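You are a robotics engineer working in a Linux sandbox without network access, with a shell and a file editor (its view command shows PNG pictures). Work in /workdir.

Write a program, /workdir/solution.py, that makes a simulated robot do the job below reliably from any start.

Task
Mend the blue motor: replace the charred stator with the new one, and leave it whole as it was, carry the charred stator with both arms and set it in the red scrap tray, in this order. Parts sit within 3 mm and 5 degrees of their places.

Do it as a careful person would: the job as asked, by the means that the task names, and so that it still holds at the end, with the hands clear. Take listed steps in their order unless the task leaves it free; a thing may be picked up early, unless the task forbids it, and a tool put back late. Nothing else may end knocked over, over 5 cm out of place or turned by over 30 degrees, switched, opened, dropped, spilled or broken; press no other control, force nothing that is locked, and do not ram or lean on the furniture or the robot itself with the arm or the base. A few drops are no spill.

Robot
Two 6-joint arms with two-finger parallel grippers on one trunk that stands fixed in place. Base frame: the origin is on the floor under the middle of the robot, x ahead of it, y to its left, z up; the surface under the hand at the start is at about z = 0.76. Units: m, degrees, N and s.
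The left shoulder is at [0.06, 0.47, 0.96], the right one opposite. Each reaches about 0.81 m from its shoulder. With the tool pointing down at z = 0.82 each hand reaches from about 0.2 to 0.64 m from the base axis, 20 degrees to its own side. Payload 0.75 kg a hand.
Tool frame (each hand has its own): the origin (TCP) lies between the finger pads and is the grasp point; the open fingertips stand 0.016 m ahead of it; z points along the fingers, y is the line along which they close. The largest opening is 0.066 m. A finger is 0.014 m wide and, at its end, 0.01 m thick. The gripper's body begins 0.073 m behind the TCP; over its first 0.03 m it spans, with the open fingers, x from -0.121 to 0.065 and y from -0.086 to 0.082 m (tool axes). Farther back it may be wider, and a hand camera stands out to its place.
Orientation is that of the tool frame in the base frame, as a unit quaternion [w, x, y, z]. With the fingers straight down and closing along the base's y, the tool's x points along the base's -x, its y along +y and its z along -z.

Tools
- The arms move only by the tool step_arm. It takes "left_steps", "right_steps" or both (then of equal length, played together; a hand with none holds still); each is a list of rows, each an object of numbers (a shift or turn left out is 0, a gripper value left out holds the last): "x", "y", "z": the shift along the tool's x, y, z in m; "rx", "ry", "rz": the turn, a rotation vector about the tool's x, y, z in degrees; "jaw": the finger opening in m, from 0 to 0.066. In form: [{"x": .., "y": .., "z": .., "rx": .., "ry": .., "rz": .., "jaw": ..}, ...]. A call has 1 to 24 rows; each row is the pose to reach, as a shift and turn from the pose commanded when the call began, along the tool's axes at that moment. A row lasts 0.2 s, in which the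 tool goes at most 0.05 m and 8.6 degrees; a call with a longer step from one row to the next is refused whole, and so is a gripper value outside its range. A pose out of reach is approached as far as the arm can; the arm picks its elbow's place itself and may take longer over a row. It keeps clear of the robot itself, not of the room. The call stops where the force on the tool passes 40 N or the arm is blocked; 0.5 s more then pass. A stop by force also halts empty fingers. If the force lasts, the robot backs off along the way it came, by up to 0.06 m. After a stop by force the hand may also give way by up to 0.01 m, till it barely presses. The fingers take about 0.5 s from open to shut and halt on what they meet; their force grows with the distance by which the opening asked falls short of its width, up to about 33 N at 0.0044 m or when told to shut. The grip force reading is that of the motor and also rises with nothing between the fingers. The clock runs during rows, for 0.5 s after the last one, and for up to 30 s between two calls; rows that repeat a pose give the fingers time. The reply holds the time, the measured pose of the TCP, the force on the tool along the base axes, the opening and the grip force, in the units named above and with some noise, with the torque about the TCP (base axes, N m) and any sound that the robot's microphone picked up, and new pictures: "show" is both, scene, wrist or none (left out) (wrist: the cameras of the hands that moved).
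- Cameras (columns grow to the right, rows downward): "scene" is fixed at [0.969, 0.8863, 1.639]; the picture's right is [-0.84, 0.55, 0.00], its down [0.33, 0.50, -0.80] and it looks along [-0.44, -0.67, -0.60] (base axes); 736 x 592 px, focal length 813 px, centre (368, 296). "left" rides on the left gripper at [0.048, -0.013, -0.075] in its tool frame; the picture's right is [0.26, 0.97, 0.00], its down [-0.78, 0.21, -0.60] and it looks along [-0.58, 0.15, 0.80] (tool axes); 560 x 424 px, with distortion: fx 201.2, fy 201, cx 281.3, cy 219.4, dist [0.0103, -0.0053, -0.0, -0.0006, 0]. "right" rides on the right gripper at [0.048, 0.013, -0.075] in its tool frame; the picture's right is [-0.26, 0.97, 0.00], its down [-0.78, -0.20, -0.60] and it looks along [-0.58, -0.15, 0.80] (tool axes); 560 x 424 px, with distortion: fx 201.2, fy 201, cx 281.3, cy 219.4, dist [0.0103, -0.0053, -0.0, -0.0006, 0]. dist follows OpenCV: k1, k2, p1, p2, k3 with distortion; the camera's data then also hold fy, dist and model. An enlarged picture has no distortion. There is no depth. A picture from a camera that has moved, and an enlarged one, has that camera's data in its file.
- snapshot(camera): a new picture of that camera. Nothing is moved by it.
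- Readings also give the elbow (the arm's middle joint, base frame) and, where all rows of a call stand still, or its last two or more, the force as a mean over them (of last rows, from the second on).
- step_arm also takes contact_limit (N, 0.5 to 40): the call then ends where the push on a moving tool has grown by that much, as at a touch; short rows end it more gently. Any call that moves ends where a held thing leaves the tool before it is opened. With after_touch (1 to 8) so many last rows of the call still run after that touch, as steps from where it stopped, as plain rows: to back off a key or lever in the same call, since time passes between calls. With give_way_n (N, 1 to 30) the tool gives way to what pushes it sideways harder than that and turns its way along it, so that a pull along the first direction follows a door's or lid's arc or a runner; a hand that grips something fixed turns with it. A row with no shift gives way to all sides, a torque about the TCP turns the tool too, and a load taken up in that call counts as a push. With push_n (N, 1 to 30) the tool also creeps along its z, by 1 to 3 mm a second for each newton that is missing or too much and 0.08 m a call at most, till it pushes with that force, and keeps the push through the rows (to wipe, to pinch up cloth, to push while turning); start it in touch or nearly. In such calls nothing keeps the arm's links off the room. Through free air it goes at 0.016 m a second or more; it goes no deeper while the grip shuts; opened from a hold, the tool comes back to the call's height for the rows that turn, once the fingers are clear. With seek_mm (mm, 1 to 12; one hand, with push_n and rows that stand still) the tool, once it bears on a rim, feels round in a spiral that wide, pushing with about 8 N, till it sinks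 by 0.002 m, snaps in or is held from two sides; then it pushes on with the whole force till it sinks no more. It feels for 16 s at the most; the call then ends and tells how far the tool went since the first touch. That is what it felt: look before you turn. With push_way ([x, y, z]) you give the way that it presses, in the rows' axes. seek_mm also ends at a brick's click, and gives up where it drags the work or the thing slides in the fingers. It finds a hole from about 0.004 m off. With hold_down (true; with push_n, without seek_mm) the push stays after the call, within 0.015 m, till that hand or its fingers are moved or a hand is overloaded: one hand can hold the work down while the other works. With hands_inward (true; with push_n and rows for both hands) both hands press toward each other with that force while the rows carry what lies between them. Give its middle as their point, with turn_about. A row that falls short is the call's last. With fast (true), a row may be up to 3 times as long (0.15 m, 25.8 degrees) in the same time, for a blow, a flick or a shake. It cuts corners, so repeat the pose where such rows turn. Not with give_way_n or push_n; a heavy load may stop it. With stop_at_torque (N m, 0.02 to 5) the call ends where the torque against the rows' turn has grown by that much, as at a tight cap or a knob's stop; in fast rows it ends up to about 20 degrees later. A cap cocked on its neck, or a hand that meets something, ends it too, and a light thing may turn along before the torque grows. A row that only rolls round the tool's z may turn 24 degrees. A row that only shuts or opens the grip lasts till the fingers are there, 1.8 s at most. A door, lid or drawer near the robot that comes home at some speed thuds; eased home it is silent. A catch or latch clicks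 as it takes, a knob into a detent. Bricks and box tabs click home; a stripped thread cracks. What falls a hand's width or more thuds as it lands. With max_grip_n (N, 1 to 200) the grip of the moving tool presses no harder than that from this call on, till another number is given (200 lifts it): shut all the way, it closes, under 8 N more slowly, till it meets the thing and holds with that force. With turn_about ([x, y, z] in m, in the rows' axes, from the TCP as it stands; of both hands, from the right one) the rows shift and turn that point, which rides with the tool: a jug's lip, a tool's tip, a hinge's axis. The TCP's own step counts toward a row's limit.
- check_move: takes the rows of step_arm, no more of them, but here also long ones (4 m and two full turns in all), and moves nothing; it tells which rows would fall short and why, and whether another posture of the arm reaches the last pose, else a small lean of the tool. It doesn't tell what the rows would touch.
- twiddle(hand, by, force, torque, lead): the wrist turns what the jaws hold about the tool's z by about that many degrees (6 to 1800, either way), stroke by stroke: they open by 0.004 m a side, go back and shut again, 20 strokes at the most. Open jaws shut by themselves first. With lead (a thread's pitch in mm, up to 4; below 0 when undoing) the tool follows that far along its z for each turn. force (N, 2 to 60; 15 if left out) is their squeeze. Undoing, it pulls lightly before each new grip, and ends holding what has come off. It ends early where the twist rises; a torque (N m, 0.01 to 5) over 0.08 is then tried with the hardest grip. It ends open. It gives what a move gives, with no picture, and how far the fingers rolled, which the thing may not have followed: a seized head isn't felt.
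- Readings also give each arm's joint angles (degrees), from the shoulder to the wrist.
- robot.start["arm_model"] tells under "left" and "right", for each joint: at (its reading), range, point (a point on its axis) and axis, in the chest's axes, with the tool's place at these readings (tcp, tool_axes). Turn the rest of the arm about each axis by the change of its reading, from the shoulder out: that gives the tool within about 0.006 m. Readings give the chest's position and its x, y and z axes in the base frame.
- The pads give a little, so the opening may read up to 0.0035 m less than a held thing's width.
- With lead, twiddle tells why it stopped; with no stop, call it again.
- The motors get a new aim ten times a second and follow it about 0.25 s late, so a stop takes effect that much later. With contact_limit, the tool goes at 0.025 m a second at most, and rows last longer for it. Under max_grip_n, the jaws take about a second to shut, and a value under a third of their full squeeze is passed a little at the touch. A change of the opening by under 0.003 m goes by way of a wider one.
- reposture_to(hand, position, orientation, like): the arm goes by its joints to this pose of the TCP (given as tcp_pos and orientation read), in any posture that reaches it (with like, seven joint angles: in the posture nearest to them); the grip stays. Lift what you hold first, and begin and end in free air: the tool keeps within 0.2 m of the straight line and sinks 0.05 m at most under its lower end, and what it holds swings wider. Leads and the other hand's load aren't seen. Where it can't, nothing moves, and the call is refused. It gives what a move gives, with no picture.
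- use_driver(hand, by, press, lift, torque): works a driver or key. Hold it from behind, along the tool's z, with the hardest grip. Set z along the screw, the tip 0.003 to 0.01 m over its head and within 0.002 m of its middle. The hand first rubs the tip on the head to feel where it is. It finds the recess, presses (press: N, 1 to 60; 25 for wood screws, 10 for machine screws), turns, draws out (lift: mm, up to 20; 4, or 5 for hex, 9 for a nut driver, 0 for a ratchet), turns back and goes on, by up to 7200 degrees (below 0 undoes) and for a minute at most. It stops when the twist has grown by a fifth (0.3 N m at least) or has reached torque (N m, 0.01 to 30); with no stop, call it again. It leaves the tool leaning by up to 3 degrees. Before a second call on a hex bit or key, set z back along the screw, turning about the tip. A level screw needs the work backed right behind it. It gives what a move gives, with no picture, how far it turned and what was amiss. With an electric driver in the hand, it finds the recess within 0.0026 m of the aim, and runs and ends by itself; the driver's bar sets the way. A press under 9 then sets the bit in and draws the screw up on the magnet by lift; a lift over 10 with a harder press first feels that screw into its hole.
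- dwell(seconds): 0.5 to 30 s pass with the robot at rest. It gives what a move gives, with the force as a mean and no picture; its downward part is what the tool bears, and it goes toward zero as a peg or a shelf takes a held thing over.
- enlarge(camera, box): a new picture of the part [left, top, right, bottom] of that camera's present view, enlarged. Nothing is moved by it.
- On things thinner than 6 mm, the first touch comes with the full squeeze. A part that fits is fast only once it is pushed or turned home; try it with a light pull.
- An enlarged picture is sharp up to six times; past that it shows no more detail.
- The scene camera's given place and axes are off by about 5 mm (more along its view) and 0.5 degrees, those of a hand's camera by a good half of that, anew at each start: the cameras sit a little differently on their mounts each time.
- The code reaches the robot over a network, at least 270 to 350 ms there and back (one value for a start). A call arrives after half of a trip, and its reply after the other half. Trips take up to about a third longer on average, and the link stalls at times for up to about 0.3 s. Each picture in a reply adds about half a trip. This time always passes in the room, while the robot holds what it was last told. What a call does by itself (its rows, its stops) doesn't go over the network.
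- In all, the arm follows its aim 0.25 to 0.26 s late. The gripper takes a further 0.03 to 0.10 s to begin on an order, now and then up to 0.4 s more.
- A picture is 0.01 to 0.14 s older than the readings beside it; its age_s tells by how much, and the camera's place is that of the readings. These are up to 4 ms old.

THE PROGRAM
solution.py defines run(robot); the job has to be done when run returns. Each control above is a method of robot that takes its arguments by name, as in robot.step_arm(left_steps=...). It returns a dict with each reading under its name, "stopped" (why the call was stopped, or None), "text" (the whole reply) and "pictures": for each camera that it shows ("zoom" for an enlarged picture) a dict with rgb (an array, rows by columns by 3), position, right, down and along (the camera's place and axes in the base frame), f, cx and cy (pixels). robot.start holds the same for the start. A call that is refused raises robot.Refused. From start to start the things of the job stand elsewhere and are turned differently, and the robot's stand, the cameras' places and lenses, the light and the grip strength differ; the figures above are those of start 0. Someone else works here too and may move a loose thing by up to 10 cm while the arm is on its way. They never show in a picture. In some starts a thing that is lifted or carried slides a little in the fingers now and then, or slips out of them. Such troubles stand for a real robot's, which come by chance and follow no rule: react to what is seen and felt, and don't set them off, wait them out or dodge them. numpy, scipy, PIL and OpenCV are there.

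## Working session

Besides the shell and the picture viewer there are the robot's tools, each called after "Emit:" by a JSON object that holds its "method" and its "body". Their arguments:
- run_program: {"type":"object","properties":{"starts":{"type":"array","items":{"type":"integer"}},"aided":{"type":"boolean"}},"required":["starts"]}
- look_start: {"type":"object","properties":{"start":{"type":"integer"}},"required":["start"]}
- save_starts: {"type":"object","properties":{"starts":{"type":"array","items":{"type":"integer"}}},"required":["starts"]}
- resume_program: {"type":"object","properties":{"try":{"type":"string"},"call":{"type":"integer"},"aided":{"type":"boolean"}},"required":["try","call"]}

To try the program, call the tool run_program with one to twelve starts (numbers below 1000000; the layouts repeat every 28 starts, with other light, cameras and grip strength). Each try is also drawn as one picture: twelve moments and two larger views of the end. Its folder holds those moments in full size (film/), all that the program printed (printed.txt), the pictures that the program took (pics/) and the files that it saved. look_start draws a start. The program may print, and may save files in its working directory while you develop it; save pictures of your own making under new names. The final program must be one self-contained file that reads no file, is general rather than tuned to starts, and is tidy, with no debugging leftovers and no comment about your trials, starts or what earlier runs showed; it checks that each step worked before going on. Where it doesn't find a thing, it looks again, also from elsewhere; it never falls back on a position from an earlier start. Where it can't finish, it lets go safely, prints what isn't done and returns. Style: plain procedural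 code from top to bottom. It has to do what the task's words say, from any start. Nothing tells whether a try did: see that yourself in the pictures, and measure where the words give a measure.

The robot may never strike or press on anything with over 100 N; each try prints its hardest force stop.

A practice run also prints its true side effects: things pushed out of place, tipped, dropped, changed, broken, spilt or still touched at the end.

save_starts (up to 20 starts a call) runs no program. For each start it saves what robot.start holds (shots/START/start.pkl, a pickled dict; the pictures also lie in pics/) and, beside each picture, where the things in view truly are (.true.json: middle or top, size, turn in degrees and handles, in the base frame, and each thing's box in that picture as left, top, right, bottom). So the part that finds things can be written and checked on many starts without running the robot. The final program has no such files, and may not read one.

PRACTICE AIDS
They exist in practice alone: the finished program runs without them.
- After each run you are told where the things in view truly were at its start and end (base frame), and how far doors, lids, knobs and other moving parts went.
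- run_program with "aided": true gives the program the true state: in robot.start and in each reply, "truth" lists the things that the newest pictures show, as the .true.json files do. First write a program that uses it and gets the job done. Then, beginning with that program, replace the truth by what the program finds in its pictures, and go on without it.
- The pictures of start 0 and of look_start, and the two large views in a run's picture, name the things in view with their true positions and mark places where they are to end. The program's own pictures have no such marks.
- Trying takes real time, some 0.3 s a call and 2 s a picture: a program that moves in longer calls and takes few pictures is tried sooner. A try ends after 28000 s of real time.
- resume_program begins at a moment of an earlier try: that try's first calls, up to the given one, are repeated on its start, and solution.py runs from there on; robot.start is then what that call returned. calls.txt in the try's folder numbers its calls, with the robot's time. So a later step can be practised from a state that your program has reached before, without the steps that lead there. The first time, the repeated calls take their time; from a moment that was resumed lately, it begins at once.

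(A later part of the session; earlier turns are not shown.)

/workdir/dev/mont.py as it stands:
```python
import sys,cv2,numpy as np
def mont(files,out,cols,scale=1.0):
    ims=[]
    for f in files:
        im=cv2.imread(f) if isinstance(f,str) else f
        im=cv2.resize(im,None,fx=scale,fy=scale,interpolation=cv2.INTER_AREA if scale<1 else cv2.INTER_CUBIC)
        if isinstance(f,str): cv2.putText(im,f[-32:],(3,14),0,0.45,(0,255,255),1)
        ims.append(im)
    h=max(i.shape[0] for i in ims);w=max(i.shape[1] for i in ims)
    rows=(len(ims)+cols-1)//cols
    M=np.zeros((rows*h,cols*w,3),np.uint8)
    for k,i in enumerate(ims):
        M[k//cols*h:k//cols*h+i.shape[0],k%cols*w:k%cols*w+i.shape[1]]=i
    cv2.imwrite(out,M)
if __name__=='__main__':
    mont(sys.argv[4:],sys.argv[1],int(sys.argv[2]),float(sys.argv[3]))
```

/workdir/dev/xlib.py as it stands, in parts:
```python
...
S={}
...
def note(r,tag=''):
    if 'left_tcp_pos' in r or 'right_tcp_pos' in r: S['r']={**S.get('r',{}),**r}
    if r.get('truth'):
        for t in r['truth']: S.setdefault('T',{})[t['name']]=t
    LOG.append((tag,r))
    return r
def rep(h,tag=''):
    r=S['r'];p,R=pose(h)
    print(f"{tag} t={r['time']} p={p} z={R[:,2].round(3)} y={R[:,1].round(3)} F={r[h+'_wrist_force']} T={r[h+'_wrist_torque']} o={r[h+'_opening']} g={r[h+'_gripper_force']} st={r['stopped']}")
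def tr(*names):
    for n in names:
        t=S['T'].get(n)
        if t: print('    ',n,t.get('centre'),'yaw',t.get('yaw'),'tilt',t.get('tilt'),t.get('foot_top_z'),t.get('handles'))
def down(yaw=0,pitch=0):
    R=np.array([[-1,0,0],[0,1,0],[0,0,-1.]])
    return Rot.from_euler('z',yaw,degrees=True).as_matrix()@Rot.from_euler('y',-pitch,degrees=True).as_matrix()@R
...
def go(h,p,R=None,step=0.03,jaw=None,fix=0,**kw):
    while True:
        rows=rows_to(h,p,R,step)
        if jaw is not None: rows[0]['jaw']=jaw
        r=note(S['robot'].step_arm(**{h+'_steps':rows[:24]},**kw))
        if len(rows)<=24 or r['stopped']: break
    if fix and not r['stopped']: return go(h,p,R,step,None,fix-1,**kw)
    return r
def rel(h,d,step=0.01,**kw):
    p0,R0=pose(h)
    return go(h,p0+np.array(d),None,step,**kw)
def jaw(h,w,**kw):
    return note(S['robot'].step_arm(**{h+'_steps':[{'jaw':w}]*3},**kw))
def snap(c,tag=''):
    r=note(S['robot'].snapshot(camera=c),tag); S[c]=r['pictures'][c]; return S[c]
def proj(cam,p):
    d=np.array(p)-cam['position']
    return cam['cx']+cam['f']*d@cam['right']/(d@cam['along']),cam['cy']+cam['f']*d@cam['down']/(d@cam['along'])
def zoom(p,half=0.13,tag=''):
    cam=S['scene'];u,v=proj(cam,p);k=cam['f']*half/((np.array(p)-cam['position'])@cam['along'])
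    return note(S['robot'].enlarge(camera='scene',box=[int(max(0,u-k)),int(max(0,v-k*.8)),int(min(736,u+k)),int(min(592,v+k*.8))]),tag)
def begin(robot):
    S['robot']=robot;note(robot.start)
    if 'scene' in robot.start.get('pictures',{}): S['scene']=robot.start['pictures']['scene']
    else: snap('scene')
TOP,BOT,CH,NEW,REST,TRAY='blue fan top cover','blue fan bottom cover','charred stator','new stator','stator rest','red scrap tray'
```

View /workdir/dev/m1.png

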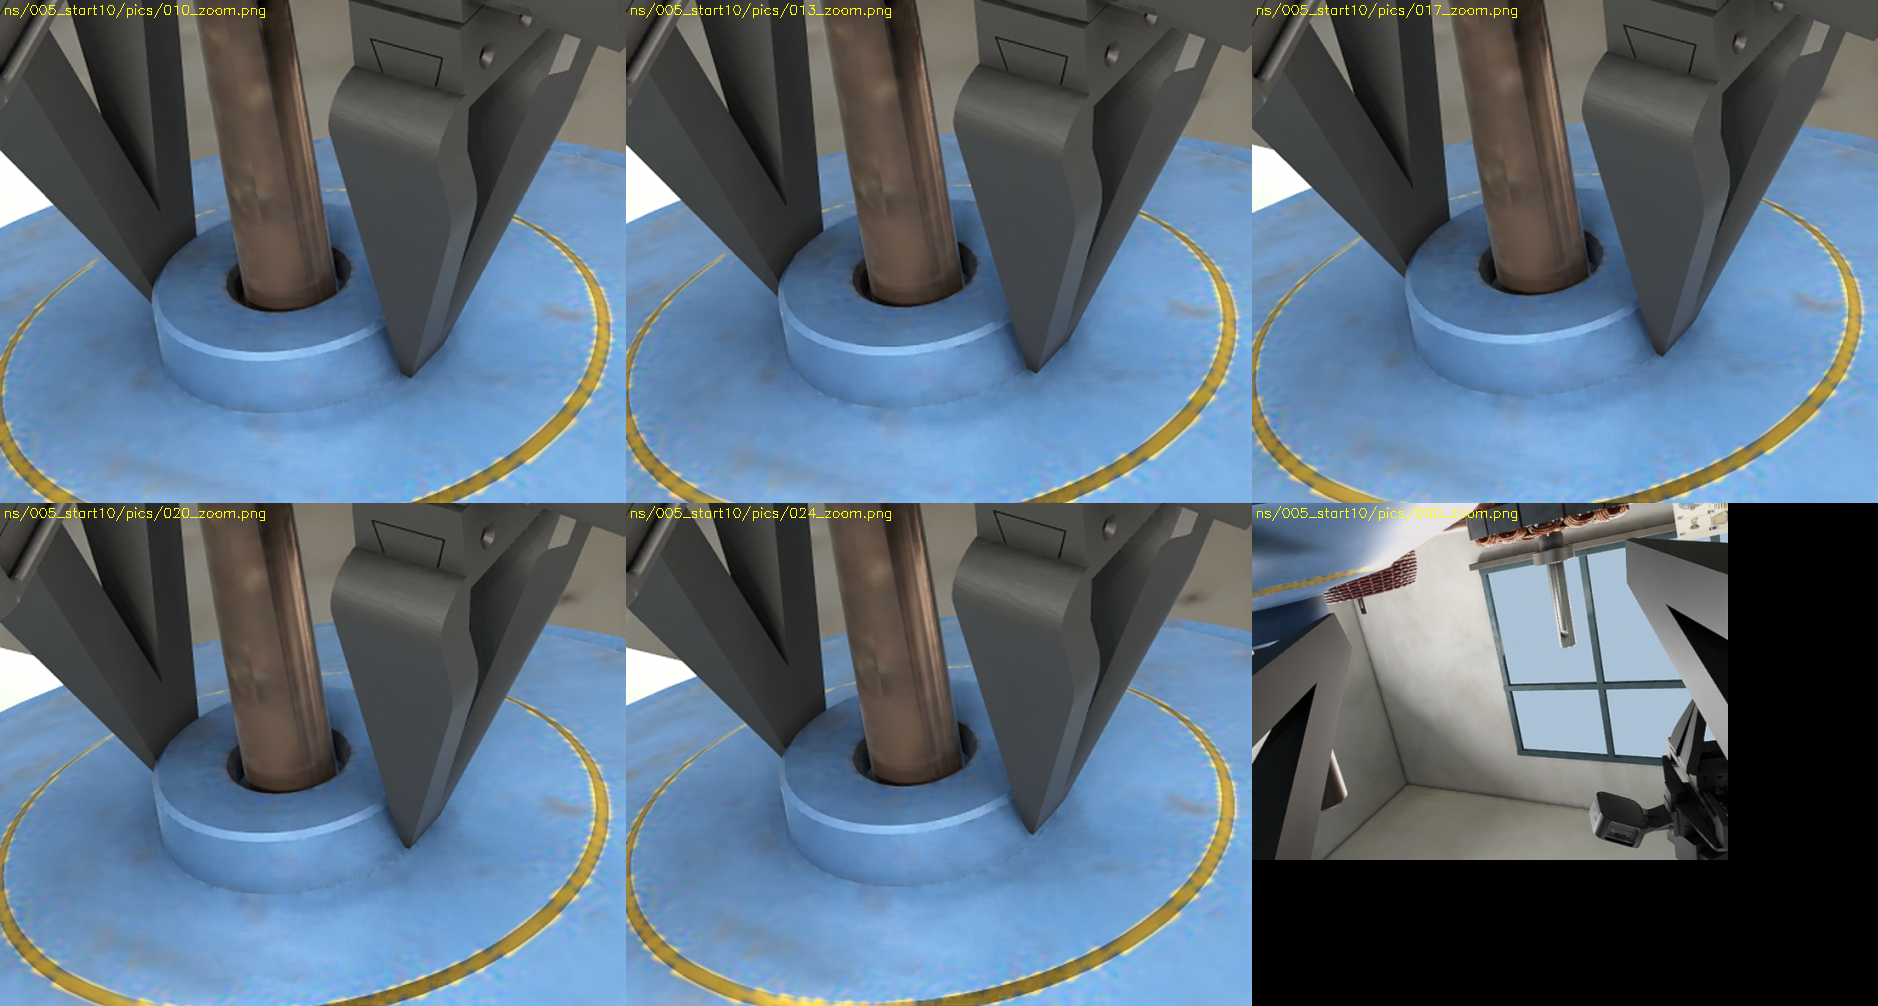

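```bash
cd /workdir; sed -n '24,38p' runs/005_start10/printed.txt | cut -c1-200; cat runs/005_start10/calls.txt | head -12 | cut -c1-250; ls runs/005_start10/pics/*.png | tr '\n' ' '; python3 dev/mont.py dev/m1.png 3 1.1 runs/004_start9/pics/{003,008,011,018,032}_right.png runs/005_start10/pics/*_right.png
```

```text
     blue fan top cover [0.543, -0.239, 0.818] yaw -102.0 tilt 0 [0.796, 0.84] None
     blue fan bottom cover [0.543, -0.239, 0.778] yaw -102.0 tilt 0 [0.76, 0.796] None
     charred stator [0.543, -0.239, 0.837] yaw -102.0 tilt 0 [0.765, 0.91] [[0.543, -0.239, 0.873]]
up t=28.0 p=[ 0.5439 -0.2368  0.8515] z=[-0.042 -0.024 -0.999] y=[-0.001  1.    -0.024] F=[-4.2, -2.2, -14.7] T=[0.34, -0.13, 0.03] o=0.0426 g=28.8 st=None
up t=30.0 p=[ 0.5483 -0.2349  0.8644] z=[-0.022 -0.012 -1.   ] y=[ 0.004  1.    -0.012] F=[8.5, 4.1, 6.7] T=[0.84, 0.42, 0.04] o=0.0145 g=33.1 st=stopped in row 3 (right hand): the held thing left the
     blue fan top cover [0.543, -0.239, 0.821] yaw -102.0 tilt 4 [0.791, 0.851] None
     blue fan bottom cover [0.543, -0.242, 0.781] yaw -102.0 tilt 4 [0.755, 0.807] None
     charred stator [0.543, -0.238, 0.84] yaw -102.0 tilt 4 [0.761, 0.919] [[0.543, -0.235, 0.875]]
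     blue fan top cover [0.543, -0.239, 0.821] yaw -102.0 tilt 4 [0.791, 0.851] None
     blue fan bottom cover [0.543, -0.242, 0.781] yaw -102.0 tilt 4 [0.755, 0.807] None
     charred stator [0.543, -0.238, 0.84] yaw -102.0 tilt 4 [0.761, 0.919] [[0.543, -0.235, 0.875]]
above t=38.8 p=[0.4251 0.0572 0.9993] z=[-0.015  0.021 -1.   ] y=[0.349 0.937 0.015] F=[5.9, -6.3, -2.1] T=[0.08, 0.09, -0.03] o=0.0661 g=0.1 st=None
at t=41.9 p=[0.4348 0.0581 0.9957] z=[-0.001  0.006 -1.   ] y=[0.396 0.918 0.005] F=[-2.3, 3.1, 0.2] T=[-0.09, -0.13, 0.03] o=0.0661 g=0.1 st=None
grip t=44.8 p=[0.4358 0.0574 0.9933] z=[-0.001  0.006 -1.   ] y=[0.396 0.918 0.005] F=[1.1, -0.9, 0.0] T=[0.07, 0.15, -0.02] o=0.0003 g=25.9 st=None
     new stator [0.53, 0.024, 0.853] yaw -94.0 tilt 0 [0.781, 0.926] [[0.53, 0.024, 0.889]]
1 2.2 s step_arm
2 3.2 s step_arm
3 6.3 s step_arm
4 7.4 s step_arm
5 9.6 s step_arm
6 11.2 s step_arm
7 11.6 s snapshot
8 12.1 s enlarge
9 13.8 s step_arm
10 15.3 s step_arm
11 15.7 s enlarge
12 17.4 s step_arm
runs/005_start10/pics/000_left.png runs/005_start10/pics/000_right.png runs/005_start10/pics/000_scene.png runs/005_start10/pics/008_right.png runs/005_start10/pics/010_zoom.png runs/005_start10/pics/013_zoom.png runs/005_start10/pics/017_zoom.png runs/005_start10/pics/020_zoom.png runs/005_start10/pics/024_zoom.png runs/005_start10/pics/028_zoom.png runs/005_start10/pics/029_zoom.png runs/005_start10/pics/035_left.png runs/005_start10/pics/039_left.png runs/005_start10/pics/041_left.png runs/005_start10/pics/052_scene.png runs/005_start10/pics/054_left.png runs/005_start10/pics/055_zoom.png runs/005_start10/pics/059_right.png runs/005_start10/pics/060_zoom.png 
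```

View /workdir/dev/m1.png

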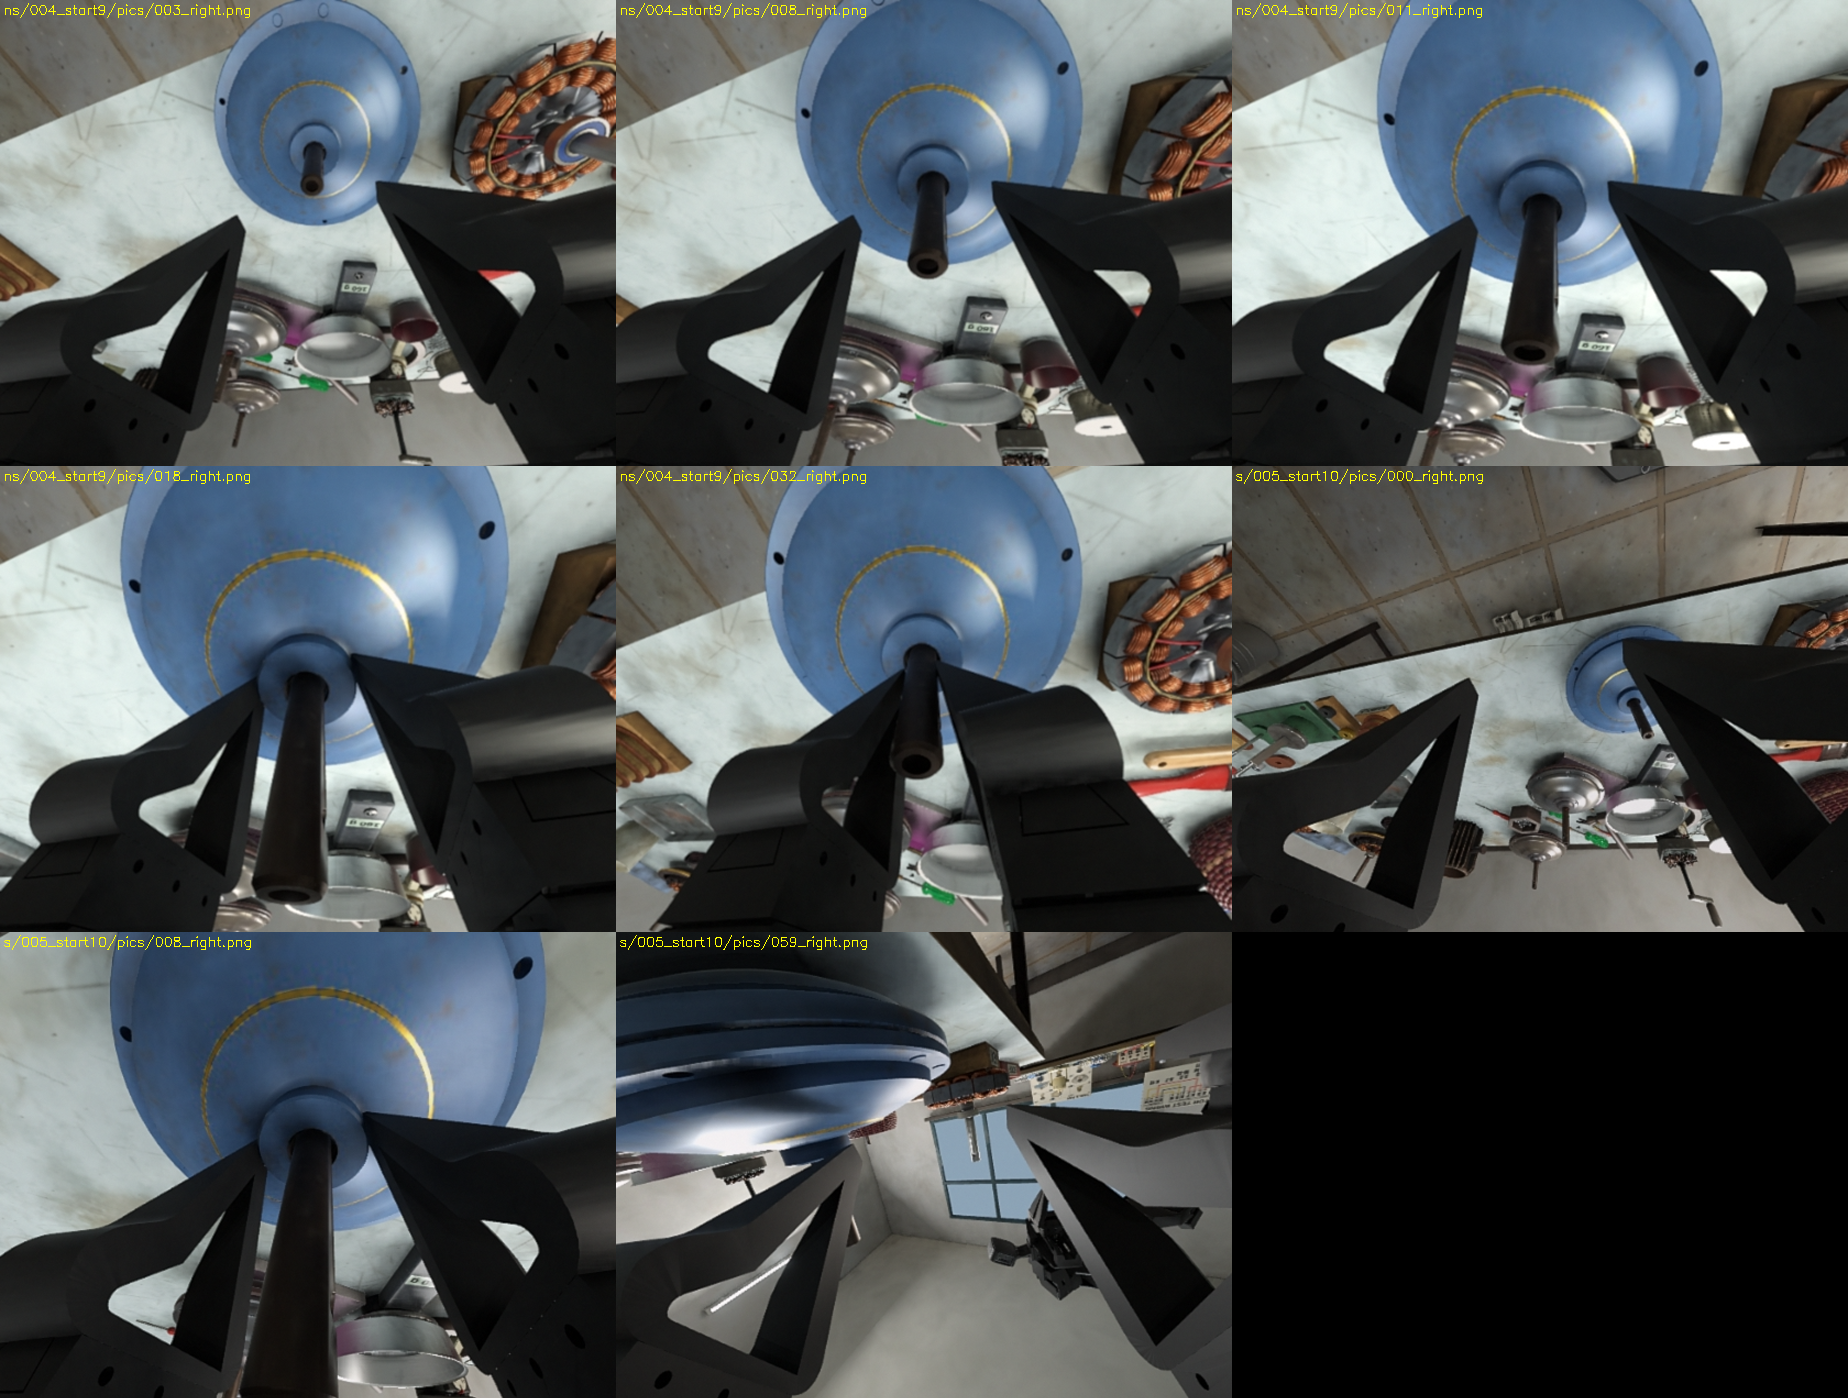

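```bash
cd /workdir; cat > dev/x3.py <<'E'
def run(robot):
    begin(robot)
    h='right'
    go('left',[0.33,0.25,1.02],down(0))
    c=np.array(S['T'][TOP]['centre'])
    yaw=np.degrees(np.arctan2(c[1]+0.47,c[0]-0.06));u=np.array([np.cos(np.radians(yaw)),np.sin(np.radians(yaw)),0])
    p=c-0.13*u;p[2]=0.95
    go(h,p,down(yaw,70));p[2]=0.835
    go(h,p,down(yaw,70),fix=1);rep(h,'side');cam=snap(h)
    for q in (c*[1,1,0]-0.098*u+[0,0,0.796],):
        a,b=proj(cam,q);print(a,b)
        note(robot.enlarge(camera=h,box=[int(max(0,a-140)),int(max(0,b-100)),int(a+140),int(b+110)]))
    p[2]=0.9
    go(h,p,down(yaw,50))
    R=down(yaw,50)
    go(h,[c[0],c[1],0.865]-0.005*u,R,step=0.01,fix=1);rep(h,'low')
    r=go(h,[c[0],c[1],0.83]-0.005*u,R,step=0.005,contact_limit=8);rep(h,'touch')
    jaw(h,0.0);rep(h,'grip');snap(h);tr(TOP,BOT,CH)
    zoom([c[0],c[1],0.84],0.07)
    for k in range(14):
        r=rel(h,[0,0,0.004]+0.001*u);rep(h,'up');
        if k%3==2: zoom([c[0],c[1],0.84],0.07);tr(TOP,BOT)
        if r['right_opening']<0.038:break
    zoom([c[0],c[1],0.82]);tr(TOP,BOT,CH)
    jaw(h,0.066)
E
cat dev/xlib.py dev/x3.py > solution.py
```

```text
(no output)
```

Emit:
{"method": "run_program", "body": {"starts": [7], "aided": true}}

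```text
start 7: the program ran to its end; ended at 24 s after 16 calls; force stops 0; side effects: none; picture: runs/006_start7/film.png
truly, at the start (base frame, m): blue fan bottom cover middle [0.49, -0.181, 0.778], turned -71.0 degrees; new stator middle [0.526, 0.032, 0.853], turned -88.0 degrees; blue fan top cover middle [0.49, -0.181, 0.818], turned -71.0 degrees; charred stator middle [0.49, -0.181, 0.837], turned -71.0 degrees; scrap top [0.52, 0.256, 0.764], turned -95.0 degrees; stator rest middle [0.526, 0.032, 0.775], turned -88.0 degrees; red scrap tray middle [0.52, 0.256, 0.777], turned -95.0 degrees; wire brush middle [0.685, 0.17, 0.78], turned 87.0 degrees
truly, at the end (base frame, m): blue fan bottom cover middle [0.49, -0.182, 0.778], turned -71.0 degrees; new stator middle [0.526, 0.032, 0.853], turned -88.0 degrees; blue fan top cover middle [0.49, -0.182, 0.818], turned -71.0 degrees; charred stator middle [0.49, -0.182, 0.837], turned -71.0 degrees; scrap top [0.52, 0.256, 0.764], turned -95.0 degrees; tare key middle [0.704, -0.142, 0.781], slid to -0.0 (shut 0.0, open 0.002); stator rest middle [0.526, 0.032, 0.775], turned -88.0 degrees; red scrap tray middle [0.52, 0.256, 0.777], turned -95.0 degrees; wire scale middle [0.794, -0.175, 0.777], turned 70.0 degrees; grey fan top cover middle [0.758, -0.378, 0.833], turned 130.0 degrees; grey fan stator middle [0.758, -0.378, 0.853], turned 130.0 degrees; grey fan bottom cover middle [0.758, -0.378, 0.794], turned 130.0 degrees; notebook middle [0.79, -0.341, 0.768], turned 50.0 degrees; fan canopy middle [0.835, -0.067, 0.785], turned 90.0 degrees; steel scale pan middle [0.86, -0.204, 0.816], turned 90.0 degrees; paint brush middle [0.75, 0.13, 0.768], turned 98.0 degrees
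truly, parts that move: tare key slides from 0 (shut) to 2 (open) mm: -0 at the start, -0 to -0 on the way, -0 at the end
side t=8.2 p=[ 0.3822 -0.251   0.8851] z=[ 0.795  0.502 -0.342] y=[-0.548  0.835 -0.049] F=[1.8, 0.4, 4.5] T=[-0.09, 0.17, 0.07] o=0.0656 g=0.0 st=None
246.06190510586083 12.421601073055001
low t=15.6 p=[ 0.488  -0.1833  0.8663] z=[ 0.644  0.419 -0.64 ] y=[-0.554  0.832 -0.014] F=[-3.3, -2.8, 2.2] T=[-0.14, 0.09, 0.09] o=0.0656 g=0.0 st=None
touch t=17.4 p=[ 0.4881 -0.1825  0.8504] z=[ 0.642  0.418 -0.643] y=[-0.554  0.832 -0.012] F=[-1.1, -0.2, 3.1] T=[-0.06, 0.17, -0.02] o=0.0656 g=0.1 st=None
grip t=19.2 p=[ 0.4845 -0.1757  0.8511] z=[ 0.639  0.429 -0.638] y=[-0.568  0.823 -0.015] F=[-2.5, -0.1, 2.2] T=[0.0, -0.17, 0.05] o=0.0146 g=19.7 st=None
     blue fan top cover [0.49, -0.182, 0.818] yaw -71.0 tilt 0 [0.796, 0.84] None
     blue fan bottom cover [0.49, -0.182, 0.778] yaw -71.0 tilt 0 [0.76, 0.796] None
     charred stator [0.49, -0.182, 0.837] yaw -71.0 tilt 0 [0.765, 0.91] [[0.49, -0.182, 0.873]]
up t=21.4 p=[ 0.4847 -0.1758  0.8511] z=[ 0.637  0.427 -0.642] y=[-0.567  0.824 -0.015] F=[-1.7, 0.5, 1.5] T=[0.09, -0.25, -0.04] o=0.0146 g=20.4 st=None
     blue fan top cover [0.49, -0.182, 0.818] yaw -71.0 tilt 0 [0.796, 0.84] None
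     blue fan bottom cover [0.49, -0.182, 0.778] yaw -71.0 tilt 0 [0.76, 0.796] None
     charred stator [0.49, -0.182, 0.837] yaw -71.0 tilt 0 [0.765, 0.91] [[0.491, -0.182, 0.873]]
```

```bash
cd /workdir; python3 dev/mont.py dev/m1.png 3 0.85 $(ls runs/006_start7/pics/*.png | sed -n '4,$p') runs/005_start10/pics/059_right.png
```

```text
(no output)
```

View /workdir/dev/m1.png

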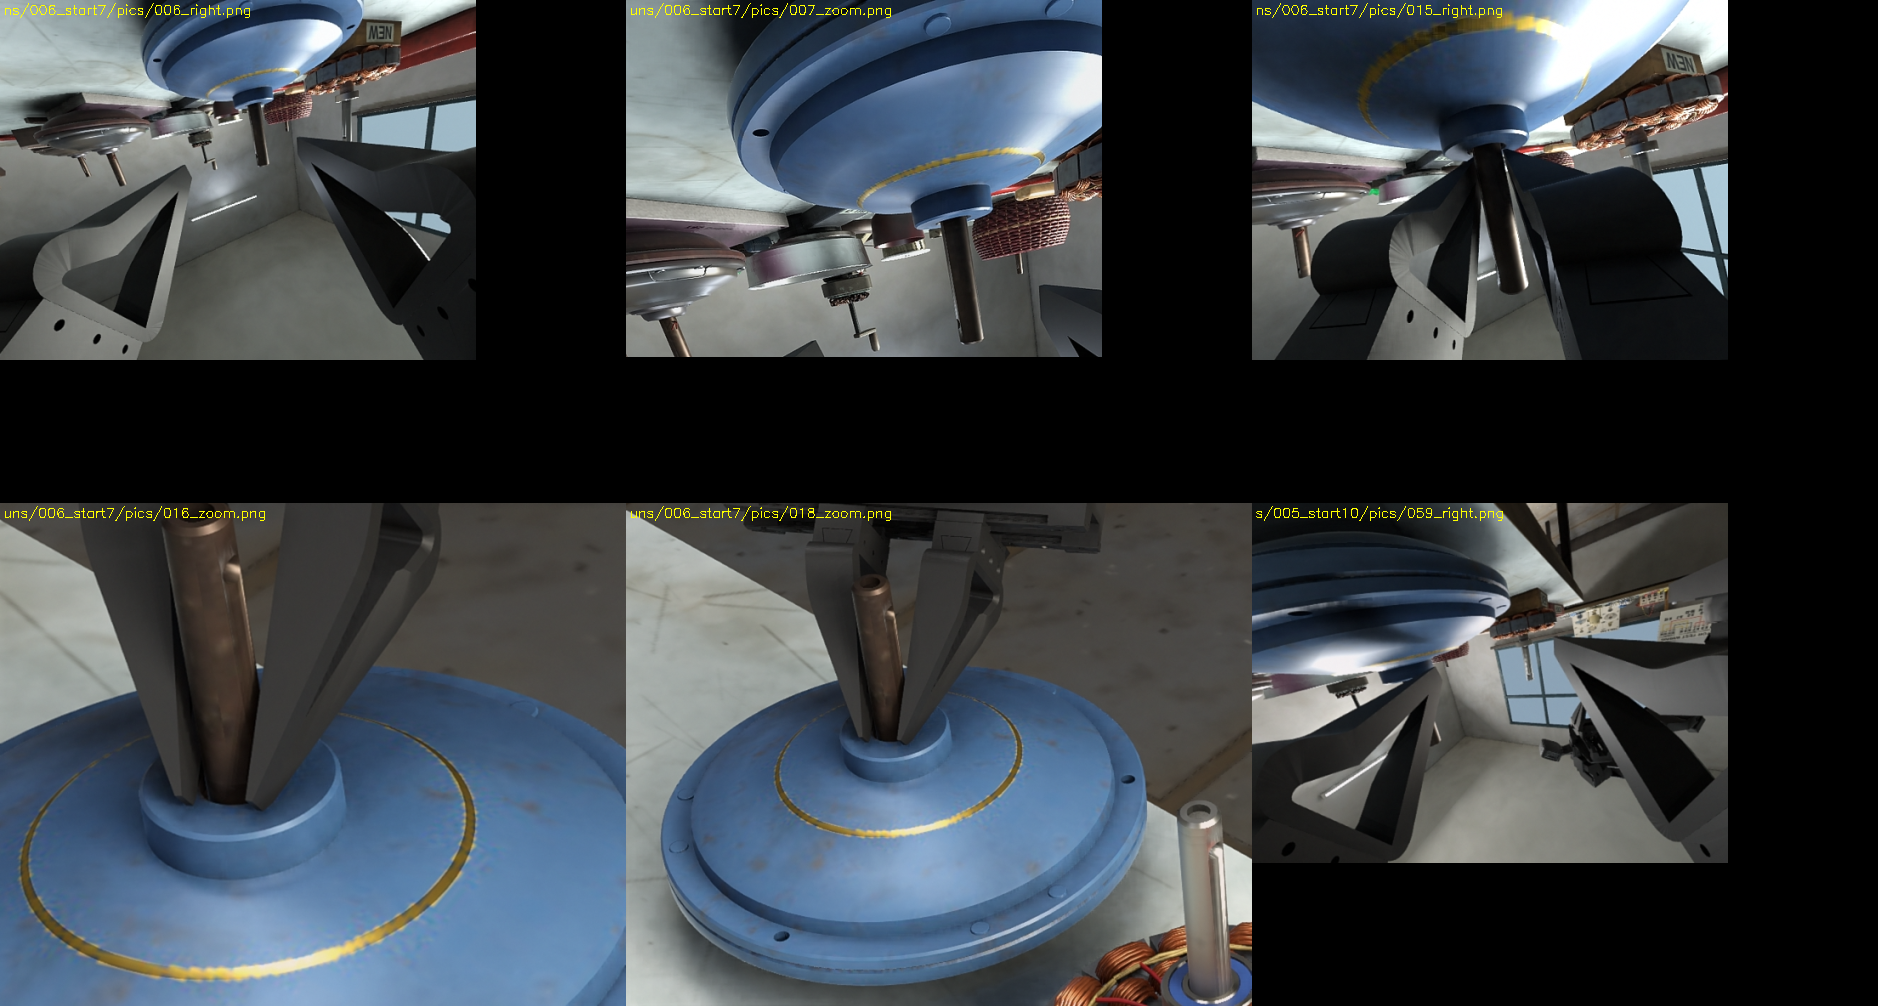

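```bash
cd /workdir; cat > dev/x4.py <<'E'
def run(robot):
    begin(robot)
    h='right'
    c=np.array([0.551,-0.234,0.82])
    note(robot.step_arm(right_steps=[{'z':0.004}]*2));rep(h,'push')
    for a in (10,10,10,-15,-15,-10,-10,-10,-10):
        r=note(robot.step_arm(right_steps=[{'rz':a*k/4} for k in range(1,5)]));rep(h,f'turn {a}')
        if 'sound' in r['text']:print(r['text'])
        zoom(c);tr(TOP,BOT,CH)
E
cat dev/xlib.py dev/x4.py > solution.py
```

```text
(no output)
```

Emit:
{"method": "resume_program", "body": {"try": "runs/005_start10", "call": 6, "aided": true}}

```text
start 10: the program ran to its end; ended at 33 s after 20 calls; force stops 0; side effects: mf top is still touched; picture: runs/007_start10/film.png
truly, at the start (base frame, m): blue fan bottom cover middle [0.551, -0.234, 0.778], turned -95.0 degrees; new stator middle [0.53, 0.024, 0.853], turned -94.0 degrees; blue fan top cover middle [0.551, -0.234, 0.818], turned -95.0 degrees; charred stator middle [0.551, -0.234, 0.837], turned -95.0 degrees; scrap top [0.592, 0.274, 0.764], turned -88.0 degrees; stator rest middle [0.53, 0.024, 0.775], turned -94.0 degrees; red scrap tray middle [0.592, 0.274, 0.777], turned -88.0 degrees
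truly, at the end (base frame, m): blue fan bottom cover middle [0.553, -0.239, 0.778], turned -66.0 degrees; new stator middle [0.53, 0.024, 0.853], turned -94.0 degrees; blue fan top cover middle [0.553, -0.239, 0.818], turned -66.0 degrees; charred stator middle [0.553, -0.239, 0.837], turned -66.0 degrees; scrap top [0.592, 0.274, 0.764], turned -88.0 degrees; tare key middle [0.754, -0.142, 0.781], slid to -0.0 (shut 0.0, open 0.002); stator rest middle [0.53, 0.024, 0.775], turned -94.0 degrees; grey fan top cover middle [0.808, -0.378, 0.833], turned 130.0 degrees; grey fan stator middle [0.808, -0.378, 0.853], turned 130.0 degrees; grey fan bottom cover middle [0.808, -0.378, 0.794], turned 130.0 degrees; notebook middle [0.84, -0.341, 0.768], turned 50.0 degrees; wire scale middle [0.844, -0.175, 0.777], turned 70.0 degrees; steel scale pan middle [0.91, -0.204, 0.816], turned 90.0 degrees; fan canopy middle [0.885, -0.067, 0.785], turned 90.0 degrees; red scrap tray middle [0.592, 0.274, 0.777], turned -88.0 degrees
truly, parts that move: tare key slides from 0 (shut) to 2 (open) mm: -0 at the start, -0 to -0 on the way, -0 at the end
1.   ] y=[0.295 0.956 0.003] F=[2.7, 2.0, 2.7] T=[0.36, -0.02, -0.32] o=0.0427 g=29.4 st=None
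     blue fan top cover [0.551, -0.234, 0.818] yaw -120.0 tilt 0 [0.796, 0.84] None
     blue fan bottom cover [0.551, -0.234, 0.778] yaw -120.0 tilt 0 [0.76, 0.796] None
     charred stator [0.551, -0.234, 0.837] yaw -120.0 tilt 0 [0.765, 0.91] [[0.551, -0.234, 0.873]]
turn -15 t=23.6 p=[ 0.5526 -0.2354  0.846 ] z=[ 0.004 -0.    -1.   ] y=[0.044 0.999 0.   ] F=[-5.8, -1.5, 0.4] T=[0.22, -0.31, -0.32] o=0.0428 g=29.9 st=None
     blue fan top cover [0.552, -0.237, 0.818] yaw -106.0 tilt 0 [0.796, 0.84] None
     blue fan bottom cover [0.552, -0.237, 0.778] yaw -106.0 tilt 0 [0.76, 0.796] None
     charred stator [0.552, -0.237, 0.837] yaw -106.0 tilt 0 [0.765, 0.91] [[0.552, -0.237, 0.873]]
turn -10 t=25.8 p=[ 0.5538 -0.236   0.8457] z=[ 0.008  0.001 -1.   ] y=[-0.13   0.992 -0.001] F=[2.0, 1.3, 2.1] T=[0.18, -0.24, -0.32] o=0.0428 g=29.9 st=None
     blue fan top cover [0.553, -0.238, 0.818] yaw -96.0 tilt 0 [0.796, 0.84] None
     blue fan bottom cover [0.553, -0.238, 0.778] yaw -96.0 tilt 0 [0.76, 0.796] None
     charred stator [0.553, -0.237, 0.837] yaw -96.0 tilt 0 [0.765, 0.91] [[0.553, -0.237, 0.873]]
turn -10 t=28.1 p=[ 0.5538 -0.2362  0.8457] z=[ 0.008  0.001 -1.   ] y=[-0.302  0.953 -0.001] F=[1.4, 0.6, 1.6] T=[0.15, -0.23, -0.27] o=0.0428 g=29.6 st=None
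     blue fan top cover [0.554, -0.238, 0.818] yaw -86.0 tilt 0 [0.796, 0.84] None
     blue fan bottom cover [0.554, -0.238, 0.778] yaw -86.0 tilt 0 [0.76, 0.796] None
     charred stator [0.554, -0.238, 0.837] yaw -86.0 tilt 0 [0.765, 0.91] [[0.554, -0.238, 0.873]]
turn -10 t=30.3 p=[ 0.5537 -0.2365  0.8457] z=[ 0.008 -0.    -1.   ] y=[-0.46   0.888 -0.004] F=[0.8, 1.2, 1.9] T=[0.16, -0.2, -0.34] o=0.0428 g=30.2 st=None
     blue fan top cover [0.554, -0.239, 0.818] yaw -76.0 tilt 0 [0.796, 0.84] None
     blue fan bottom cover [0.554, -0.239, 0.778] yaw -76.0 tilt 0 [0.76, 0.796] None
     charred stator [0.554, -0.238, 0.837] yaw -76.0 tilt 0 [0.765, 0.91] [[0.554, -0.238, 0.873]]
turn -10 t=32.6 p=[ 0.5538 -0.2366  0.8456] z=[ 0.006  0.    -1.   ] y=[-0.608  0.794 -0.004] F=[0.0, 1.1, 2.7] T=[0.16, -0.2, -0.32] o=0.0428 g=29.5 st=None
     blue fan top cover [0.553, -0.239, 0.818] yaw -66.0 tilt 0 [0.796, 0.84] None
     blue fan bottom cover [0.553, -0.239, 0.778] yaw -66.0 tilt 0 [0.76, 0.796] None
     charred stator [0.553, -0.239, 0.837] yaw -66.0 tilt 0 [0.765, 0.91] [[0.553, -0.239, 0.873]]
```

```bash
cd /workdir; cat > dev/x5.py <<'E'
def run(robot):
    begin(robot)
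    h='right'
    c=np.array([0.551,-0.234,0.82])
    jaw(h,0.05)
    note(robot.step_arm(right_steps=[{'z':0.01}]*2));rep(h,'push')
    jaw(h,0);rep(h,'grip');zoom(c+[0,0,0.02],0.05)
    note(robot.step_arm(right_steps=[{'z':-0.01}]*2));rep(h,'unpush')
    r=note(robot.step_arm(right_steps=[{'z':-0.06,'x':-0.012,'y':0.006}]*2,fast=True));rep(h,'jerk');zoom(c);tr(TOP,BOT,CH)
    if r['right_opening']>0.04: return
    jaw(h,0.04);zoom(c)
    c=np.array(S['T'][CH]['centre'])
    go(h,[c[0],c[1],0.916],down(0),fix=1)
    jaw(h,0);rep(h,'tipgrip');zoom(c+[0,0,0.05],0.06)
    for k in range(10):
        r=note(robot.step_arm(right_steps=[{'z':-0.005,'x':-0.001}]*3));rep(h,'up');
        if r['right_opening']<0.008:break
    zoom(c);tr(TOP,BOT,CH)
E
cat dev/xlib.py dev/x5.py > solution.py
```

```text
(no output)
```

Emit:
{"method": "resume_program", "body": {"try": "runs/005_start10", "call": 6, "aided": true}}

```text
start 10: the program ran to its end; ended at 21 s after 8 calls; force stops 0; side effects: mf top is still touched; picture: runs/008_start10/film.png
truly, at the start (base frame, m): blue fan bottom cover middle [0.551, -0.234, 0.778], turned -95.0 degrees; new stator middle [0.53, 0.024, 0.853], turned -94.0 degrees; blue fan top cover middle [0.551, -0.234, 0.818], turned -95.0 degrees; charred stator middle [0.551, -0.234, 0.837], turned -95.0 degrees; scrap top [0.592, 0.274, 0.764], turned -88.0 degrees; stator rest middle [0.53, 0.024, 0.775], turned -94.0 degrees; red scrap tray middle [0.592, 0.274, 0.777], turned -88.0 degrees
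truly, at the end (base frame, m): blue fan bottom cover middle [0.547, -0.236, 0.778], turned -102.0 degrees; new stator middle [0.53, 0.024, 0.853], turned -94.0 degrees; blue fan rotor ring middle [0.547, -0.236, 0.793], turned -102.0 degrees; blue fan top cover middle [0.558, -0.232, 0.871], turned -102.0 degrees; charred stator middle [0.553, -0.234, 0.838], turned -102.0 degrees; scrap top [0.592, 0.274, 0.764], turned -88.0 degrees; tare key middle [0.754, -0.142, 0.781], slid to -0.0 (shut 0.0, open 0.002); stator rest middle [0.53, 0.024, 0.775], turned -94.0 degrees; grey fan top cover middle [0.808, -0.378, 0.833], turned 130.0 degrees; grey fan stator middle [0.808, -0.378, 0.853], turned 130.0 degrees; grey fan bottom cover middle [0.808, -0.378, 0.794], turned 130.0 degrees; wire scale middle [0.844, -0.175, 0.777], turned 70.0 degrees; notebook middle [0.84, -0.341, 0.768], turned 50.0 degrees; steel scale pan middle [0.91, -0.204, 0.816], turned 90.0 degrees; fan canopy middle [0.885, -0.067, 0.785], turned 90.0 degrees; red scrap tray middle [0.592, 0.274, 0.777], turned -88.0 degrees
truly, parts that move: tare key slides from 0 (shut) to 2 (open) mm: -0 at the start, -0 to -0 on the way, -0 at the end
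push t=14.5 p=[ 0.5528 -0.2336  0.8454] z=[ 0.01  -0.004 -1.   ] y=[-0.002  1.    -0.004] F=[3.4, 2.4, 11.0] T=[0.11, 0.24, 0.1] o=0.0496 g=0.0 st=None
grip t=16.8 p=[ 0.5527 -0.233   0.8452] z=[ 0.012 -0.002 -1.   ] y=[-0.002  1.    -0.002] F=[3.8, 3.2, 9.3] T=[0.05, 0.16, 0.08] o=0.0436 g=32.8 st=None
unpush t=18.6 p=[ 0.5519 -0.2335  0.8457] z=[ 0.008 -0.    -1.   ] y=[0.008 1.    0.   ] F=[-0.4, 0.1, -3.8] T=[0.53, -0.33, 0.0] o=0.0436 g=33.3 st=None
jerk t=20.4 p=[ 0.5606 -0.2299  0.9047] z=[-0.008 -0.008 -1.   ] y=[ 0.004  1.    -0.008] F=[-4.7, -1.8, -1.7] T=[-0.03, 0.18, -0.01] o=0.0425 g=33.0 st=None
     blue fan top cover [0.558, -0.232, 0.871] yaw -102.0 tilt 2 [0.846, 0.896] None
     blue fan bottom cover [0.547, -0.236, 0.778] yaw -102.0 tilt 0 [0.76, 0.796] None
     charred stator [0.553, -0.234, 0.838] yaw -102.0 tilt 5 [0.758, 0.919] [[0.555, -0.232, 0.874]]
```

```bash
cd /workdir; d=$(ls -d runs/* | tail -1); head -8 $d/printed.txt | cut -c1-250
```

```text
push t=14.5 p=[ 0.5528 -0.2336  0.8454] z=[ 0.01  -0.004 -1.   ] y=[-0.002  1.    -0.004] F=[3.4, 2.4, 11.0] T=[0.11, 0.24, 0.1] o=0.0496 g=0.0 st=None
grip t=16.8 p=[ 0.5527 -0.233   0.8452] z=[ 0.012 -0.002 -1.   ] y=[-0.002  1.    -0.002] F=[3.8, 3.2, 9.3] T=[0.05, 0.16, 0.08] o=0.0436 g=32.8 st=None
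unpush t=18.6 p=[ 0.5519 -0.2335  0.8457] z=[ 0.008 -0.    -1.   ] y=[0.008 1.    0.   ] F=[-0.4, 0.1, -3.8] T=[0.53, -0.33, 0.0] o=0.0436 g=33.3 st=None
jerk t=20.4 p=[ 0.5606 -0.2299  0.9047] z=[-0.008 -0.008 -1.   ] y=[ 0.004  1.    -0.008] F=[-4.7, -1.8, -1.7] T=[-0.03, 0.18, -0.01] o=0.0425 g=33.0 st=None
     blue fan top cover [0.558, -0.232, 0.871] yaw -102.0 tilt 2 [0.846, 0.896] None
     blue fan bottom cover [0.547, -0.236, 0.778] yaw -102.0 tilt 0 [0.76, 0.796] None
     charred stator [0.553, -0.234, 0.838] yaw -102.0 tilt 5 [0.758, 0.919] [[0.555, -0.232, 0.874]]
```

```bash
cd /workdir; cat > dev/x6.py <<'E'
RING='blue fan rotor ring'
def run(robot):
    begin(robot)
    h='right'
    c=np.array([0.548,-0.236,0.82])
    zoom(c+[0,0,0.02],0.15)
    go(h,[0.55,-0.234,0.975],down(0),step=0.01);rep(h,'up');snap(h);zoom(c+[0,0,0.03],0.15);tr(TOP,BOT,CH,RING)
    go(h,[0.53,-0.62,0.975],down(0));rep(h,'over');zoom(c,0.12);tr(TOP,BOT,CH,RING)
    go(h,[0.53,-0.62,0.84],down(0),step=0.02)
    go(h,[0.53,-0.62,0.80],down(0),step=0.005,contact_limit=6);rep(h,'down');jaw(h,0.066);snap(h);tr(TOP)
    rel(h,[0,0,0.13],step=0.03)
    c=np.array(S['T'][CH]['handles'][0])
    go(h,[c[0],c[1],0.96],down(0),fix=1);snap(h);tr(TOP)
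    go(h,[c[0],c[1],0.88],down(0),fix=1,step=0.01);snap(h)
    jaw(h,0);rep(h,'grip');snap(h)
    for k in range(7):
        r=rel(h,[0,0,0.006]);rep(h,'up')
    zoom(c-[0,0,0.03]);tr(BOT,CH,RING)
    r=rel(h,[0,0,0.06]);rep(h,'up');snap(h);zoom(c-[0,0,0.03]);tr(BOT,CH,RING)
    go(h,[0.52,-0.42,0.96],down(0),step=0.02);rep(h,'over');zoom(c*[1,1,0]+[0,0,0.78],0.11)
    go(h,[0.52,-0.42,0.90],down(0),step=0.01);rep(h,'down');snap(h)
    for k in range(6):
        r=rel(h,[0,0,-0.008]);rep(h,'dn')
    snap(h);tr(CH)
    jaw(h,0.05);snap(h);tr(CH);rel(h,[0,0,0.1]);snap(h);snap('scene');tr(CH);zoom([0.52,-0.42,0.82],0.12)
E
cat dev/xlib.py dev/x6.py > solution.py
```

```text
(no output)
```

Emit:
{"method": "resume_program", "body": {"try": "runs/008_start10", "call": 13, "aided": true}}

```text
start 10: the program ran to its end; ended at 81 s after 48 calls; force stops 2, the hardest at 40 N; side effects: mf burnt was carried with one hand; picture: runs/009_start10/film.png
truly, at the start (base frame, m): blue fan bottom cover middle [0.551, -0.234, 0.778], turned -95.0 degrees; new stator middle [0.53, 0.024, 0.853], turned -94.0 degrees; blue fan top cover middle [0.551, -0.234, 0.818], turned -95.0 degrees; charred stator middle [0.551, -0.234, 0.837], turned -95.0 degrees; scrap top [0.592, 0.274, 0.764], turned -88.0 degrees; stator rest middle [0.53, 0.024, 0.775], turned -94.0 degrees; red scrap tray middle [0.592, 0.274, 0.777], turned -88.0 degrees
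truly, at the end (base frame, m): blue fan bottom cover middle [0.539, -0.352, 0.778], turned -99.0 degrees; new stator middle [0.53, 0.024, 0.853], turned -94.0 degrees; blue fan rotor ring middle [0.539, -0.352, 0.793], turned -99.0 degrees; blue fan top cover middle [0.539, -0.605, 0.795], turned -107.0 degrees; charred stator middle [0.521, -0.403, 0.866], turned -96.0 degrees; scrap top [0.592, 0.274, 0.764], turned -88.0 degrees; grey fan top cover middle [0.808, -0.378, 0.833], turned 130.0 degrees; grey fan stator middle [0.808, -0.378, 0.853], turned 130.0 degrees; grey fan bottom cover middle [0.808, -0.378, 0.794], turned 130.0 degrees; stator rest middle [0.53, 0.024, 0.775], turned -94.0 degrees; notebook middle [0.84, -0.341, 0.768], turned 50.0 degrees; sample former set middle [0.591, -0.736, 0.823], turned -90.0 degrees; tare key middle [0.754, -0.142, 0.781], slid to -0.0 (shut 0.0, open 0.002); red scrap tray middle [0.592, 0.274, 0.777], turned -88.0 degrees; wire scale middle [0.844, -0.175, 0.777], turned 70.0 degrees
truly, parts that move: tare key slides from 0 (shut) to 2 (open) mm: -0 at the start, -0 to -0 on the way, -0 at the end; combination pliers handle turns from 0 (shut) to 32 (open) degrees: 0 at the start, 0 to 0 on the way, 0 at the end
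9  0.8924] z=[-0.046 -0.022 -0.999] y=[-0.001  1.    -0.022] F=[-2.1, -1.5, -12.9] T=[0.27, -0.2, 0.0] o=0.0146 g=33.1 st=None
     blue fan bottom cover [0.54, -0.248, 0.778] yaw -99.0 tilt 0 [0.76, 0.796] None
     charred stator [0.539, -0.246, 0.854] yaw -99.0 tilt 5 [0.775, 0.934] [[0.54, -0.243, 0.89]]
     blue fan rotor ring [0.54, -0.248, 0.793] yaw -99.0 tilt 0 [0.78, 0.805] None
up t=59.4 p=[ 0.54   -0.2424  0.9429] z=[-0.062 -0.028 -0.998] y=[-0.001  1.    -0.028] F=[5.1, 1.9, -14.5] T=[0.22, -0.15, -0.01] o=0.0146 g=32.9 st=None
     blue fan bottom cover [0.54, -0.248, 0.778] yaw -99.0 tilt 0 [0.76, 0.796] None
     charred stator [0.538, -0.246, 0.906] yaw -100.0 tilt 6 [0.825, 0.987] [[0.54, -0.243, 0.941]]
     blue fan rotor ring [0.54, -0.248, 0.793] yaw -99.0 tilt 0 [0.78, 0.805] None
over t=61.8 p=[ 0.535  -0.2571  0.9169] z=[-0.113 -0.045 -0.993] y=[-0.016  0.999 -0.043] F=[-12.3, -5.2, -10.8] T=[0.19, -0.23, -0.01] o=0.0146 g=33.1 st=stopped in row 3 (right hand): the force on the tool passed its limit at 40 N (the readings are from after the stop); the commanded pose is now the measured one
down t=66.7 p=[ 0.5199 -0.3972  0.9039] z=[ 0.008  0.032 -0.999] y=[-0.022  0.999  0.032] F=[7.5, 6.5, 4.4] T=[0.69, 0.55, 0.01] o=0.0147 g=33.3 st=None
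dn t=68.4 p=[ 0.5204 -0.3977  0.9035] z=[ 0.022  0.034 -0.999] y=[-0.024  0.999  0.034] F=[2.2, 5.1, 11.8] T=[0.65, 0.47, -0.01] o=0.0147 g=33.2 st=None
dn t=69.5 p=[ 0.5221 -0.3987  0.9035] z=[ 0.038  0.036 -0.999] y=[-0.023  0.999  0.036] F=[-1.0, 3.6, 16.7] T=[0.59, 0.41, 0.0] o=0.0147 g=33.0 st=None
dn t=70.6 p=[ 0.5239 -0.3996  0.9021] z=[ 0.052  0.035 -0.998] y=[-0.025  0.999  0.033] F=[-3.7, 3.3, 22.6] T=[0.39, 0.19, -0.04] o=0.0147 g=33.1 st=None
dn t=71.7 p=[ 0.5255 -0.4001  0.9011] z=[ 0.062  0.035 -0.997] y=[-0.025  0.999  0.033] F=[-5.7, 3.7, 32.6] T=[0.37, 0.47, 0.06] o=0.0146 g=32.5 st=None
dn t=72.7 p=[ 0.5278 -0.4005  0.8954] z=[ 0.078  0.035 -0.996] y=[-0.025  0.999  0.033] F=[-5.7, 3.0, 27.6] T=[0.4, 0.24, 0.03] o=0.0139 g=34.2 st=None
dn t=73.8 p=[ 0.5291 -0.4009  0.8886] z=[ 0.084  0.035 -0.996] y=[-0.023  0.999  0.033] F=[-3.8, 3.7, 27.8] T=[0.43, 0.36, 0.15] o=0.0138 g=33.6 st=None
     charred stator [0.521, -0.401, 0.867] yaw -96.0 tilt 2 [0.792, 0.942] [[0.522, -0.4, 0.902]]
     charred stator [0.521, -0.403, 0.866] yaw -96.0 tilt 0 [0.794, 0.939] [[0.521, -0.403, 0.902]]
     charred stator [0.521, -0.403, 0.866] yaw -96.0 tilt 0 [0.794, 0.939] [[0.521, -0.403, 0.902]]
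```

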